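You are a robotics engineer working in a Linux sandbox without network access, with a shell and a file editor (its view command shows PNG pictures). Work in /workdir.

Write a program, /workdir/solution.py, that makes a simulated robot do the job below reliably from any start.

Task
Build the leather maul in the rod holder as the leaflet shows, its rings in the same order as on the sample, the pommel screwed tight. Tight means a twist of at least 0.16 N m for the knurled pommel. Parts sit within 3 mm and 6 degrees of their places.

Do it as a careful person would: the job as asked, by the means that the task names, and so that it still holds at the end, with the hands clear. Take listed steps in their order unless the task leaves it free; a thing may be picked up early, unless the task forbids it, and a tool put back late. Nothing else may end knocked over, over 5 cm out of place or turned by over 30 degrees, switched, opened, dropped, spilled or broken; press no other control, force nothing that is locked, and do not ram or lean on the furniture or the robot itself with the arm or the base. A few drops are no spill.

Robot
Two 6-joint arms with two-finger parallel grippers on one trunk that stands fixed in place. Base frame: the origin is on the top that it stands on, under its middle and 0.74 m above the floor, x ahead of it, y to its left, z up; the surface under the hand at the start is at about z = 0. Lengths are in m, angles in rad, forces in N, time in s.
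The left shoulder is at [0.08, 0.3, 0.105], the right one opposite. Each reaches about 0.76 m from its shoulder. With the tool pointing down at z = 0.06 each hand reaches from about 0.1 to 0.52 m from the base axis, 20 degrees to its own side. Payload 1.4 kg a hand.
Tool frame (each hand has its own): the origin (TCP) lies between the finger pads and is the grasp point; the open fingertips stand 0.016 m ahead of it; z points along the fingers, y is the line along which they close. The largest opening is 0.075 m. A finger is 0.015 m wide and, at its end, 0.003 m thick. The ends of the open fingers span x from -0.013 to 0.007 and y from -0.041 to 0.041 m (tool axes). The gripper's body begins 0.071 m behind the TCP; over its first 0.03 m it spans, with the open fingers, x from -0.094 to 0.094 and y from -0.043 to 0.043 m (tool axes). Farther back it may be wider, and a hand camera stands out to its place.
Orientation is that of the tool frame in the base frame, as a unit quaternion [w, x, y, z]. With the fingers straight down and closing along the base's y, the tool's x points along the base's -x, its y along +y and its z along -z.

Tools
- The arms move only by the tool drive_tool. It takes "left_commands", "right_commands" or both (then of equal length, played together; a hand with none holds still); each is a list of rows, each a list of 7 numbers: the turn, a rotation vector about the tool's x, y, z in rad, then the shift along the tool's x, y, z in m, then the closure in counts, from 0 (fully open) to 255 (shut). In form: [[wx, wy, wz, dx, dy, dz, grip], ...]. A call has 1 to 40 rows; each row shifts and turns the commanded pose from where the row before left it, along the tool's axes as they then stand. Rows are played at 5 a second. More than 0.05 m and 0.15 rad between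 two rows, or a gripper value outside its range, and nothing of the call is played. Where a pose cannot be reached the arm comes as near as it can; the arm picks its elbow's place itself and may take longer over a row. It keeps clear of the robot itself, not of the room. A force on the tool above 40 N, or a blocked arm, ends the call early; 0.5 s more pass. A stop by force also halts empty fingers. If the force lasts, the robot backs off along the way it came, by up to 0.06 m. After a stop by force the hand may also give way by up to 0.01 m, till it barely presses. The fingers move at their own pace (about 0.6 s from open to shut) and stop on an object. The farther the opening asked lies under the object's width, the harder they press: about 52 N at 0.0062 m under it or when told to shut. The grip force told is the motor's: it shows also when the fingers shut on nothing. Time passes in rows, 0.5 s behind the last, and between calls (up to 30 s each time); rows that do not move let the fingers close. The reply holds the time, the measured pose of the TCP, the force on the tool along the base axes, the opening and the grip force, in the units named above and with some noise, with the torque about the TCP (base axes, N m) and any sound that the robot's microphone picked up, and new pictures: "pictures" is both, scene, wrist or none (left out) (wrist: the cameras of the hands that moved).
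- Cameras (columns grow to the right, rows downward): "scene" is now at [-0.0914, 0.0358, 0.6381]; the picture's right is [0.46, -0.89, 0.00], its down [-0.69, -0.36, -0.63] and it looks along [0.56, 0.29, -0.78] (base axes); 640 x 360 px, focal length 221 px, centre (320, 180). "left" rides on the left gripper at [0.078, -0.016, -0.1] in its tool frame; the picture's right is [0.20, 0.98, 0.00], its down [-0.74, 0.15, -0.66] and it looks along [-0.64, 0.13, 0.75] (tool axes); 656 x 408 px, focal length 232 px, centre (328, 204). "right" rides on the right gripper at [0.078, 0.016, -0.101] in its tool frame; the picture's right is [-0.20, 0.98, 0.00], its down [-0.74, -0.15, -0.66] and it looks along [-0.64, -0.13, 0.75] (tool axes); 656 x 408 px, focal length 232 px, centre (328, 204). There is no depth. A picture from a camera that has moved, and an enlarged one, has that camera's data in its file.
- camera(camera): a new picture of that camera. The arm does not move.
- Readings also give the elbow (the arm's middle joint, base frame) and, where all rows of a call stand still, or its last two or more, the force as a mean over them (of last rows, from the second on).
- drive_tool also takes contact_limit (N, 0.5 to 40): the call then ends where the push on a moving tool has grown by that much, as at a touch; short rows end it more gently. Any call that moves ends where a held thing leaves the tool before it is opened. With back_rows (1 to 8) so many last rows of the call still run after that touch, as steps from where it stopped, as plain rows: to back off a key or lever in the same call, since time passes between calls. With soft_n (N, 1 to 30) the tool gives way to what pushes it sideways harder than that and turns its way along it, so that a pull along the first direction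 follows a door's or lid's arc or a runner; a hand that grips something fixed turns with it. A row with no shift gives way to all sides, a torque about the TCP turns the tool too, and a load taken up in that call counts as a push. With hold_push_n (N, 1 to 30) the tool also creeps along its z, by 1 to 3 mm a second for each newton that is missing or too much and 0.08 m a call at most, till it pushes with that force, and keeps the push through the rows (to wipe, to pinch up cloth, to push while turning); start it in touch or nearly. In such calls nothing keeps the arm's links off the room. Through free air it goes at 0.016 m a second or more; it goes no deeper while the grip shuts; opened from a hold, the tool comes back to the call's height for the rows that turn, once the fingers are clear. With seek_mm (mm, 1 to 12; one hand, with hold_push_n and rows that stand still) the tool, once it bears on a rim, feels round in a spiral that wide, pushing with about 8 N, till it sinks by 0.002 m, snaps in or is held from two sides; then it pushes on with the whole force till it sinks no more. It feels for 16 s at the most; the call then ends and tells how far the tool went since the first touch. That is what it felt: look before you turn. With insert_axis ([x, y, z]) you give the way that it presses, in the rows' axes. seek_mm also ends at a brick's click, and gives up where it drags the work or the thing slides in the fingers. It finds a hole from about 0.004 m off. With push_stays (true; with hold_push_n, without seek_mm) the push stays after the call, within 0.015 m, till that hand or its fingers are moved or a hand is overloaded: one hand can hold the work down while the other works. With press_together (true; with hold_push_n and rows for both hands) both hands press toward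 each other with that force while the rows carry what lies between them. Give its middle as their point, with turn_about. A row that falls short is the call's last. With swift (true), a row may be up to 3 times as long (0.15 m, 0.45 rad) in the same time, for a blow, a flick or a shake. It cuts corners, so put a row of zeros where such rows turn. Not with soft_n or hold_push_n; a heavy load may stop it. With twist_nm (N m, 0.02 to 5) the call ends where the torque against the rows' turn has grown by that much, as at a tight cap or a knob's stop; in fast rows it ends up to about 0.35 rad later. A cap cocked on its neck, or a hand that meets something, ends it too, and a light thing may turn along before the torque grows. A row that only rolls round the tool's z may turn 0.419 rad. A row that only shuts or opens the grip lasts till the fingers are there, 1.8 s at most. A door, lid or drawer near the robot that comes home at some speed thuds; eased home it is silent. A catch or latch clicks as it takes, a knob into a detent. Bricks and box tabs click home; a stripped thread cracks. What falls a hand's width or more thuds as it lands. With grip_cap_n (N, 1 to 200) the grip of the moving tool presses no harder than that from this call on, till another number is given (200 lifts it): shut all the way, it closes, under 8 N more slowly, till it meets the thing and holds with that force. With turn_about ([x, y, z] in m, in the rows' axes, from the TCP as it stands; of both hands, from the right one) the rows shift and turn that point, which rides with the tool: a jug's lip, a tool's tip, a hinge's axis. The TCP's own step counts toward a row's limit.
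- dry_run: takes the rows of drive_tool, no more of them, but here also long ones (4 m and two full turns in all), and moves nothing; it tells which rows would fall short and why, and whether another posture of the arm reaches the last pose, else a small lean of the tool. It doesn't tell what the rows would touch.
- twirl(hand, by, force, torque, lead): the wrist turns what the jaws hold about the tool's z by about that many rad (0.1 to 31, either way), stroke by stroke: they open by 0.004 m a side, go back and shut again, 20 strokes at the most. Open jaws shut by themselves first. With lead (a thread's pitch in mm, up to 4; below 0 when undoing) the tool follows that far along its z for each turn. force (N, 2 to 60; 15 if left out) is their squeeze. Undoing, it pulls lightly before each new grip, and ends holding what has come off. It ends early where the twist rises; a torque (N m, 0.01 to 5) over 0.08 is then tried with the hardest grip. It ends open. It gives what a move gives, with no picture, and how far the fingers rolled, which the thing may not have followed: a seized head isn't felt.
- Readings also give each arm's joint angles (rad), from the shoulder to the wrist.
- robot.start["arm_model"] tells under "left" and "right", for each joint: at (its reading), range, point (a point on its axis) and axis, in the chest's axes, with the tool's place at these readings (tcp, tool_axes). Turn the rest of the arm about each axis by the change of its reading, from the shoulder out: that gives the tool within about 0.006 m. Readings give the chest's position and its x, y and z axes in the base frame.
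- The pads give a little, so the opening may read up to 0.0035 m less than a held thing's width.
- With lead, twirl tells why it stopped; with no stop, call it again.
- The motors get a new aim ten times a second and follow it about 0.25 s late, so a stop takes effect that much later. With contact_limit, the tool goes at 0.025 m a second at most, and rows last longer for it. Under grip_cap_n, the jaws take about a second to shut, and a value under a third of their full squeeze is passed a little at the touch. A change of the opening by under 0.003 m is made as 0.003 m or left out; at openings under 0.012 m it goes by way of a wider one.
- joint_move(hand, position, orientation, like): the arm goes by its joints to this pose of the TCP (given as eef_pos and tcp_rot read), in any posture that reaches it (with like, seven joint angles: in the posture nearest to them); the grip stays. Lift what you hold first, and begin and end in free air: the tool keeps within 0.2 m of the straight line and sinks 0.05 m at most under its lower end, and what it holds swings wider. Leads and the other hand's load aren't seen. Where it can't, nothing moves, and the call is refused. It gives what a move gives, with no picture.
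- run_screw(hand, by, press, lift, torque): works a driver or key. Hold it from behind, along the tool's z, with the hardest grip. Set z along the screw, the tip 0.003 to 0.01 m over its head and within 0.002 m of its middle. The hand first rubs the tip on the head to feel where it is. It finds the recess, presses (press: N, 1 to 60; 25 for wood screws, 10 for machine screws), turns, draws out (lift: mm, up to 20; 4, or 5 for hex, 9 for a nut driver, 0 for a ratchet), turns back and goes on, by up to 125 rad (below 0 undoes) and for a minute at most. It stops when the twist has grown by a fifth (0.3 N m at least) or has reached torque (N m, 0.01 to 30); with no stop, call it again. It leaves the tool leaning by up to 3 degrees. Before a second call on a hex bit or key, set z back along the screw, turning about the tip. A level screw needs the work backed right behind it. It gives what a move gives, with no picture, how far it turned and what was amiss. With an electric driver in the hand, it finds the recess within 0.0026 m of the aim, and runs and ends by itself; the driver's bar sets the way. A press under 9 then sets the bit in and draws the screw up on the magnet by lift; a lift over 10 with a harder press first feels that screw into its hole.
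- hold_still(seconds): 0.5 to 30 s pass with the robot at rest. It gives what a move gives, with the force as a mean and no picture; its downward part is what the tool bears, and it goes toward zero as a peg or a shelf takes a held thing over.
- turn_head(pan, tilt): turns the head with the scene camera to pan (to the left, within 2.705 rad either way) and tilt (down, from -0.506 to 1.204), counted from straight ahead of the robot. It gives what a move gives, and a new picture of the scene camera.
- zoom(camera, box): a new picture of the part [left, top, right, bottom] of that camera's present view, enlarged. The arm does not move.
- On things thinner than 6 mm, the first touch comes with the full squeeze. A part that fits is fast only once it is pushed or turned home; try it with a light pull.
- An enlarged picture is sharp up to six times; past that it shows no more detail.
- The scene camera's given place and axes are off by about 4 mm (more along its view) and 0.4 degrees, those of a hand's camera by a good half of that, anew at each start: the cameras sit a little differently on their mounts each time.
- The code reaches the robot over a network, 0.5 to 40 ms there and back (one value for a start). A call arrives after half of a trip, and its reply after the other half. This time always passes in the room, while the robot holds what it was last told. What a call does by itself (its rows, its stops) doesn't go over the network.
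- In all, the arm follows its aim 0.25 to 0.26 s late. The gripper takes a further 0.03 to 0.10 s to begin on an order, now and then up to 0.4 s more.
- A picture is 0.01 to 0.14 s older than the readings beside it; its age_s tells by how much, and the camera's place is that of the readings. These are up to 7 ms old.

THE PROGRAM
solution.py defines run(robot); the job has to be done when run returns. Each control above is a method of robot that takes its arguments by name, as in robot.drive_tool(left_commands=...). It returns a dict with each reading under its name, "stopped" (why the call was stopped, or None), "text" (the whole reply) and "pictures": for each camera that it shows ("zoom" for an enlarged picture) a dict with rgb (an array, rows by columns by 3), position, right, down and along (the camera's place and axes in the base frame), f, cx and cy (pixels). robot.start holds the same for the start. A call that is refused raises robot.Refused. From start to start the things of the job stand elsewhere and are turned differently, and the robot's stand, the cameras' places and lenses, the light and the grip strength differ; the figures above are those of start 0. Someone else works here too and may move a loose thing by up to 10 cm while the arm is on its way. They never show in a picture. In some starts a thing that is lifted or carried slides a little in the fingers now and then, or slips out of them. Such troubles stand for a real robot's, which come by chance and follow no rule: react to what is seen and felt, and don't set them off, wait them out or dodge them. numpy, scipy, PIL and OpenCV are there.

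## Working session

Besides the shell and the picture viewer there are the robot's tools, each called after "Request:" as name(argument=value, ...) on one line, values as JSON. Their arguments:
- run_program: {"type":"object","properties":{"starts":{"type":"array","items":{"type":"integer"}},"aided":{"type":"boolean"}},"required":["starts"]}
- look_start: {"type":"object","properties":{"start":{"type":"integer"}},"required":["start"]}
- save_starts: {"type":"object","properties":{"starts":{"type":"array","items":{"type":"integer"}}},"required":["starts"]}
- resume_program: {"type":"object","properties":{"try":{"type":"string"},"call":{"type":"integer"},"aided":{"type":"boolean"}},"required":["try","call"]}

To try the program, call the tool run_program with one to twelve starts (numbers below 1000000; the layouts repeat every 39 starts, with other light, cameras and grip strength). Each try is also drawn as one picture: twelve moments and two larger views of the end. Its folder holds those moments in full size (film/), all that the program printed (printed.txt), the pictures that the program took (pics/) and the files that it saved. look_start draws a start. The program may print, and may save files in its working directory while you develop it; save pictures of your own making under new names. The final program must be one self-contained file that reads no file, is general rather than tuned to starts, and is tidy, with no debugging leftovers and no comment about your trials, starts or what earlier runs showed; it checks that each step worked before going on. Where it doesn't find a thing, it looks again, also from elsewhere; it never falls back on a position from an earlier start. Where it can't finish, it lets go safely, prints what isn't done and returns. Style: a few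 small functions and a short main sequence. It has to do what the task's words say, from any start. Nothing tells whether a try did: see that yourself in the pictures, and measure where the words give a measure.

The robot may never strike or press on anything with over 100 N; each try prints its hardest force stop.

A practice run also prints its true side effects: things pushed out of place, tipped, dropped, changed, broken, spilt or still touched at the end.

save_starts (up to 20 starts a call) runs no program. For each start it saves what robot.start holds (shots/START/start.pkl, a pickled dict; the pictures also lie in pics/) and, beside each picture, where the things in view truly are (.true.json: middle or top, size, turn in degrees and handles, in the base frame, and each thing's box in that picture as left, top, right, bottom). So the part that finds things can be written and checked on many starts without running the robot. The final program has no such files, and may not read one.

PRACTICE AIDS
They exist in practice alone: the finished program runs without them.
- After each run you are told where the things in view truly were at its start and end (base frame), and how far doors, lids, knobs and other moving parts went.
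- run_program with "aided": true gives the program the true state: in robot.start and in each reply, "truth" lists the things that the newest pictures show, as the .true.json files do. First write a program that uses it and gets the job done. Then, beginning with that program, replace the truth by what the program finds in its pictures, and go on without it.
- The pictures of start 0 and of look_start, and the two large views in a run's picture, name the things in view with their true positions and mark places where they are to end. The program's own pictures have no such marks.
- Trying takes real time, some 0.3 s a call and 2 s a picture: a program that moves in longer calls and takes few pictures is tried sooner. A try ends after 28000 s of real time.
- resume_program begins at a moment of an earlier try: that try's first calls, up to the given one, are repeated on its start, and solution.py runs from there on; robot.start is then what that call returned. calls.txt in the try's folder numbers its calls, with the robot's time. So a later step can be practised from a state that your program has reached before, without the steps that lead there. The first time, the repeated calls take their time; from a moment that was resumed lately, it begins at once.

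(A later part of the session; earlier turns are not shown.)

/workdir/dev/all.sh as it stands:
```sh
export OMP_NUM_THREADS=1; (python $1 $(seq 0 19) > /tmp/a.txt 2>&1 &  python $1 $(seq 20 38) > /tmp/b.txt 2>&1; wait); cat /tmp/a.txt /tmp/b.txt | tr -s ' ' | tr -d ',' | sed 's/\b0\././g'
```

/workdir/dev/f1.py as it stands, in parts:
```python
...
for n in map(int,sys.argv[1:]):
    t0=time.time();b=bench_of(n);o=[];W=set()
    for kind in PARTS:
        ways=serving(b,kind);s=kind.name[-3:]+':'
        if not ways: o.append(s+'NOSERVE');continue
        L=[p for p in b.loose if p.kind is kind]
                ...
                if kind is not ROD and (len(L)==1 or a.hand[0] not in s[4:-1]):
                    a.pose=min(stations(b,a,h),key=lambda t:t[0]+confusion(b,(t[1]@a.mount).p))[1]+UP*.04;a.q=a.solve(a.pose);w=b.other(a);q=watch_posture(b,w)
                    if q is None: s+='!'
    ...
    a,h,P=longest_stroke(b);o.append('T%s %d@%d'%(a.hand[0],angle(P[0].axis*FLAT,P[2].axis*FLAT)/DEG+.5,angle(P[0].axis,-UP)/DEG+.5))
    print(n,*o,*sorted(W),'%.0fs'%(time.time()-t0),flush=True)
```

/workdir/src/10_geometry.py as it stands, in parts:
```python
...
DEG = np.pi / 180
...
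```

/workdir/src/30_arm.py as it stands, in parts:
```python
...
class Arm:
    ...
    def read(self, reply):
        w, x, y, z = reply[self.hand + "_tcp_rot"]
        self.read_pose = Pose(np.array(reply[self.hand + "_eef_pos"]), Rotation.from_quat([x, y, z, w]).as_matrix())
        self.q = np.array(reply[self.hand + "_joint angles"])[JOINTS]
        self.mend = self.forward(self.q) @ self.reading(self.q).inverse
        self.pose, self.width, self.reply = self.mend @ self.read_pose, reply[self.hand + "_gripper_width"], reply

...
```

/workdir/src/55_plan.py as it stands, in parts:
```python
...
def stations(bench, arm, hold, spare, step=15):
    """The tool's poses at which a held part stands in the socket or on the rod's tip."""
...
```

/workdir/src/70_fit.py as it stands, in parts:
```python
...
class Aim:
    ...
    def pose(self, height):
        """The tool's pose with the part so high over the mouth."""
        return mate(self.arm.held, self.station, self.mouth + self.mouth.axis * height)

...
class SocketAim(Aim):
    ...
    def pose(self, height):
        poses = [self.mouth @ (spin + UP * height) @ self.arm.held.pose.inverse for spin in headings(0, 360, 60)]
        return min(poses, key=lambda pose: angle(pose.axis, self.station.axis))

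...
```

```bash
cd /workdir/dev && python - <<'EOF'
s=open('f1.py').read()
s=s.replace('min(stations(b,a,h),','min(stations(b,a,h,3*DEG),').replace(',*sorted(W),',',"h%d,%d"%tuple((b.holder.pose.p[:2]*100).round()),*NW,').replace('o=[];W=set()','o=[];W=set();NW=[]').replace('        if not ways: o.append','        NW.append("%d/%d"%tuple(sum(w[1] is a for w in ways) for a in b.arms))\n        if not ways: o.append')
open('f1.py','w').write(s)
EOF
time sh all.sh f1.py
```

```text
0 rod:L Tl 55@50 h2622 0/5 2/0 2/0 2/0 2/0 2/0 3s
1 isc:rrrrL lar:L ing:rrrrrrLrrr Tr 75@50 h31-14 5/6 0/4 0/4 0/4 0/4 0/4 5s
2 ing:lllllllRll mel:R Tl 75@50 h3115 6/6 4/0 4/0 4/0 4/0 4/0 5s
3 rod:L ing:lllRllllll mel:R Tl 95@60 h3111 6/6 4/0 4/0 4/0 4/0 4/0 7s
4 ing:llRlllllll Tl 75@50 h3216 6/6 4/0 4/0 4/0 4/0 4/0 4s
5 rod:L Tl 55@50 h2621 0/6 2/0 2/0 2/0 2/0 2/0 3s
6 Tl 75@50 h3115 5/6 4/0 4/0 4/0 4/0 4/0 3s
7 rod:L ing:llllRllRll Tl 85@50 h3110 6/6 4/0 4/0 4/0 4/0 4/0 7s
8 Tr 100@60 h316 6/6 4/1 4/2 4/2 4/2 4/1 4s
9 ing:lllllRllll Tl 80@50 h3116 5/6 4/0 4/0 4/0 4/0 4/0 4s
10 rod:L ing:lllRllllll mel:R Tl 75@50 h3116 5/6 4/0 4/0 4/0 4/0 4/0 7s
11 ing:lllllllRRl Tl 80@50 h3111 6/6 4/0 4/0 4/0 4/0 4/0 5s
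12 isc:llllL ing:lllllllRll mel:R Tl 75@50 h3116 5/6 4/0 4/0 4/0 4/0 4/0 5s
13 mel:R Tl 80@50 h3115 6/6 4/0 4/0 4/0 4/0 4/0 4s
14 ing:rlrlrrlrrR Tl 110@70 h31-4 6/6 2/4 2/4 2/4 2/4 2/4 5s
15 Tl 75@50 h3117 4/6 4/0 4/0 4/0 4/0 4/0 4s
16 rod:L Tl 55@50 h2621 0/6 2/0 2/0 2/0 2/0 2/0 3s
17 ing:llllRlllll Tl 75@50 h3116 6/6 4/0 4/0 4/0 4/0 4/0 4s
18 rod:L ing:lRllllllll Tl 80@50 h3215 6/6 4/0 4/0 4/0 4/0 4/0 8s
19 ing:llRllRRlRl Tl 95@60 h3111 6/6 4/0 4/0 4/0 4/0 4/0 5s
20 rod:L Tr 75@70 h2621 0/6 2/0 2/0 2/0 2/0 2/0 3s
21 isc:llllL ing:llllRlllll mel:R Tl 90@60 h3116 4/6 4/0 4/0 4/0 4/0 4/0 5s
22 Tl 110@70 h31-4 6/6 2/4 2/4 2/4 2/4 2/4 4s
23 ing:llllllRlll Tl 70@50 h3121 3/4 4/0 4/0 4/0 4/0 3/0 4s
24 ing:llRlllllll mel:R Tl 90@60 h3116 6/6 4/0 4/0 4/0 4/0 4/0 4s
25 Tr 110@70 h316 6/6 4/1 4/2 4/2 4/2 4/1 4s
26 rod:L mel:R Tl 70@50 h3016 3/5 4/0 4/0 4/0 4/0 4/0 9s
27 isc:llllL ing:lRllllllll mel:R Tl 70@50 h3016 3/5 4/0 4/0 4/0 4/0 4/0 5s
28 isc:lrllL ing:lRrlllllll mel:R Tr 100@60 h316 6/6 4/1 4/2 4/1 4/2 4/0 5s
29 isc:rrrrL mel:R Tr 75@50 h31-14 5/6 0/4 0/4 0/4 0/4 0/4 4s
30 Tr 80@50 h32-14 6/6 0/4 0/4 0/4 0/4 0/4 4s
31 Tl 70@50 h3121 3/6 4/0 4/0 4/0 4/0 3/0 3s
32 mel:R Tl 70@50 h3221 4/5 4/0 4/0 4/0 4/0 4/0 4s
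33 ing:llllllRlll mel:R Tl 85@60 h3016 3/5 4/0 4/0 4/0 4/0 4/0 5s
34 Tl 70@50 h3121 3/6 4/0 4/0 4/0 4/0 3/0 4s
35 rod:L ing:llllllRlll Tl 70@50 h3121 3/6 4/0 4/0 4/0 4/0 3/0 8s
36 rod:L Tr 80@70 h2620 0/6 2/0 2/0 2/0 2/0 2/0 4s
37 ing:lRllllllll mel:R Tl 75@50 h3116 6/6 4/0 4/0 4/0 4/0 4/0 5s
38 ing:llRllRRlll mel:L Tl 80@50 h3011 6/6 4/0 4/0 4/0 4/0 4/0 6s
real	1m35.093s
user	3m2.213s
sys	0m0.447s
```

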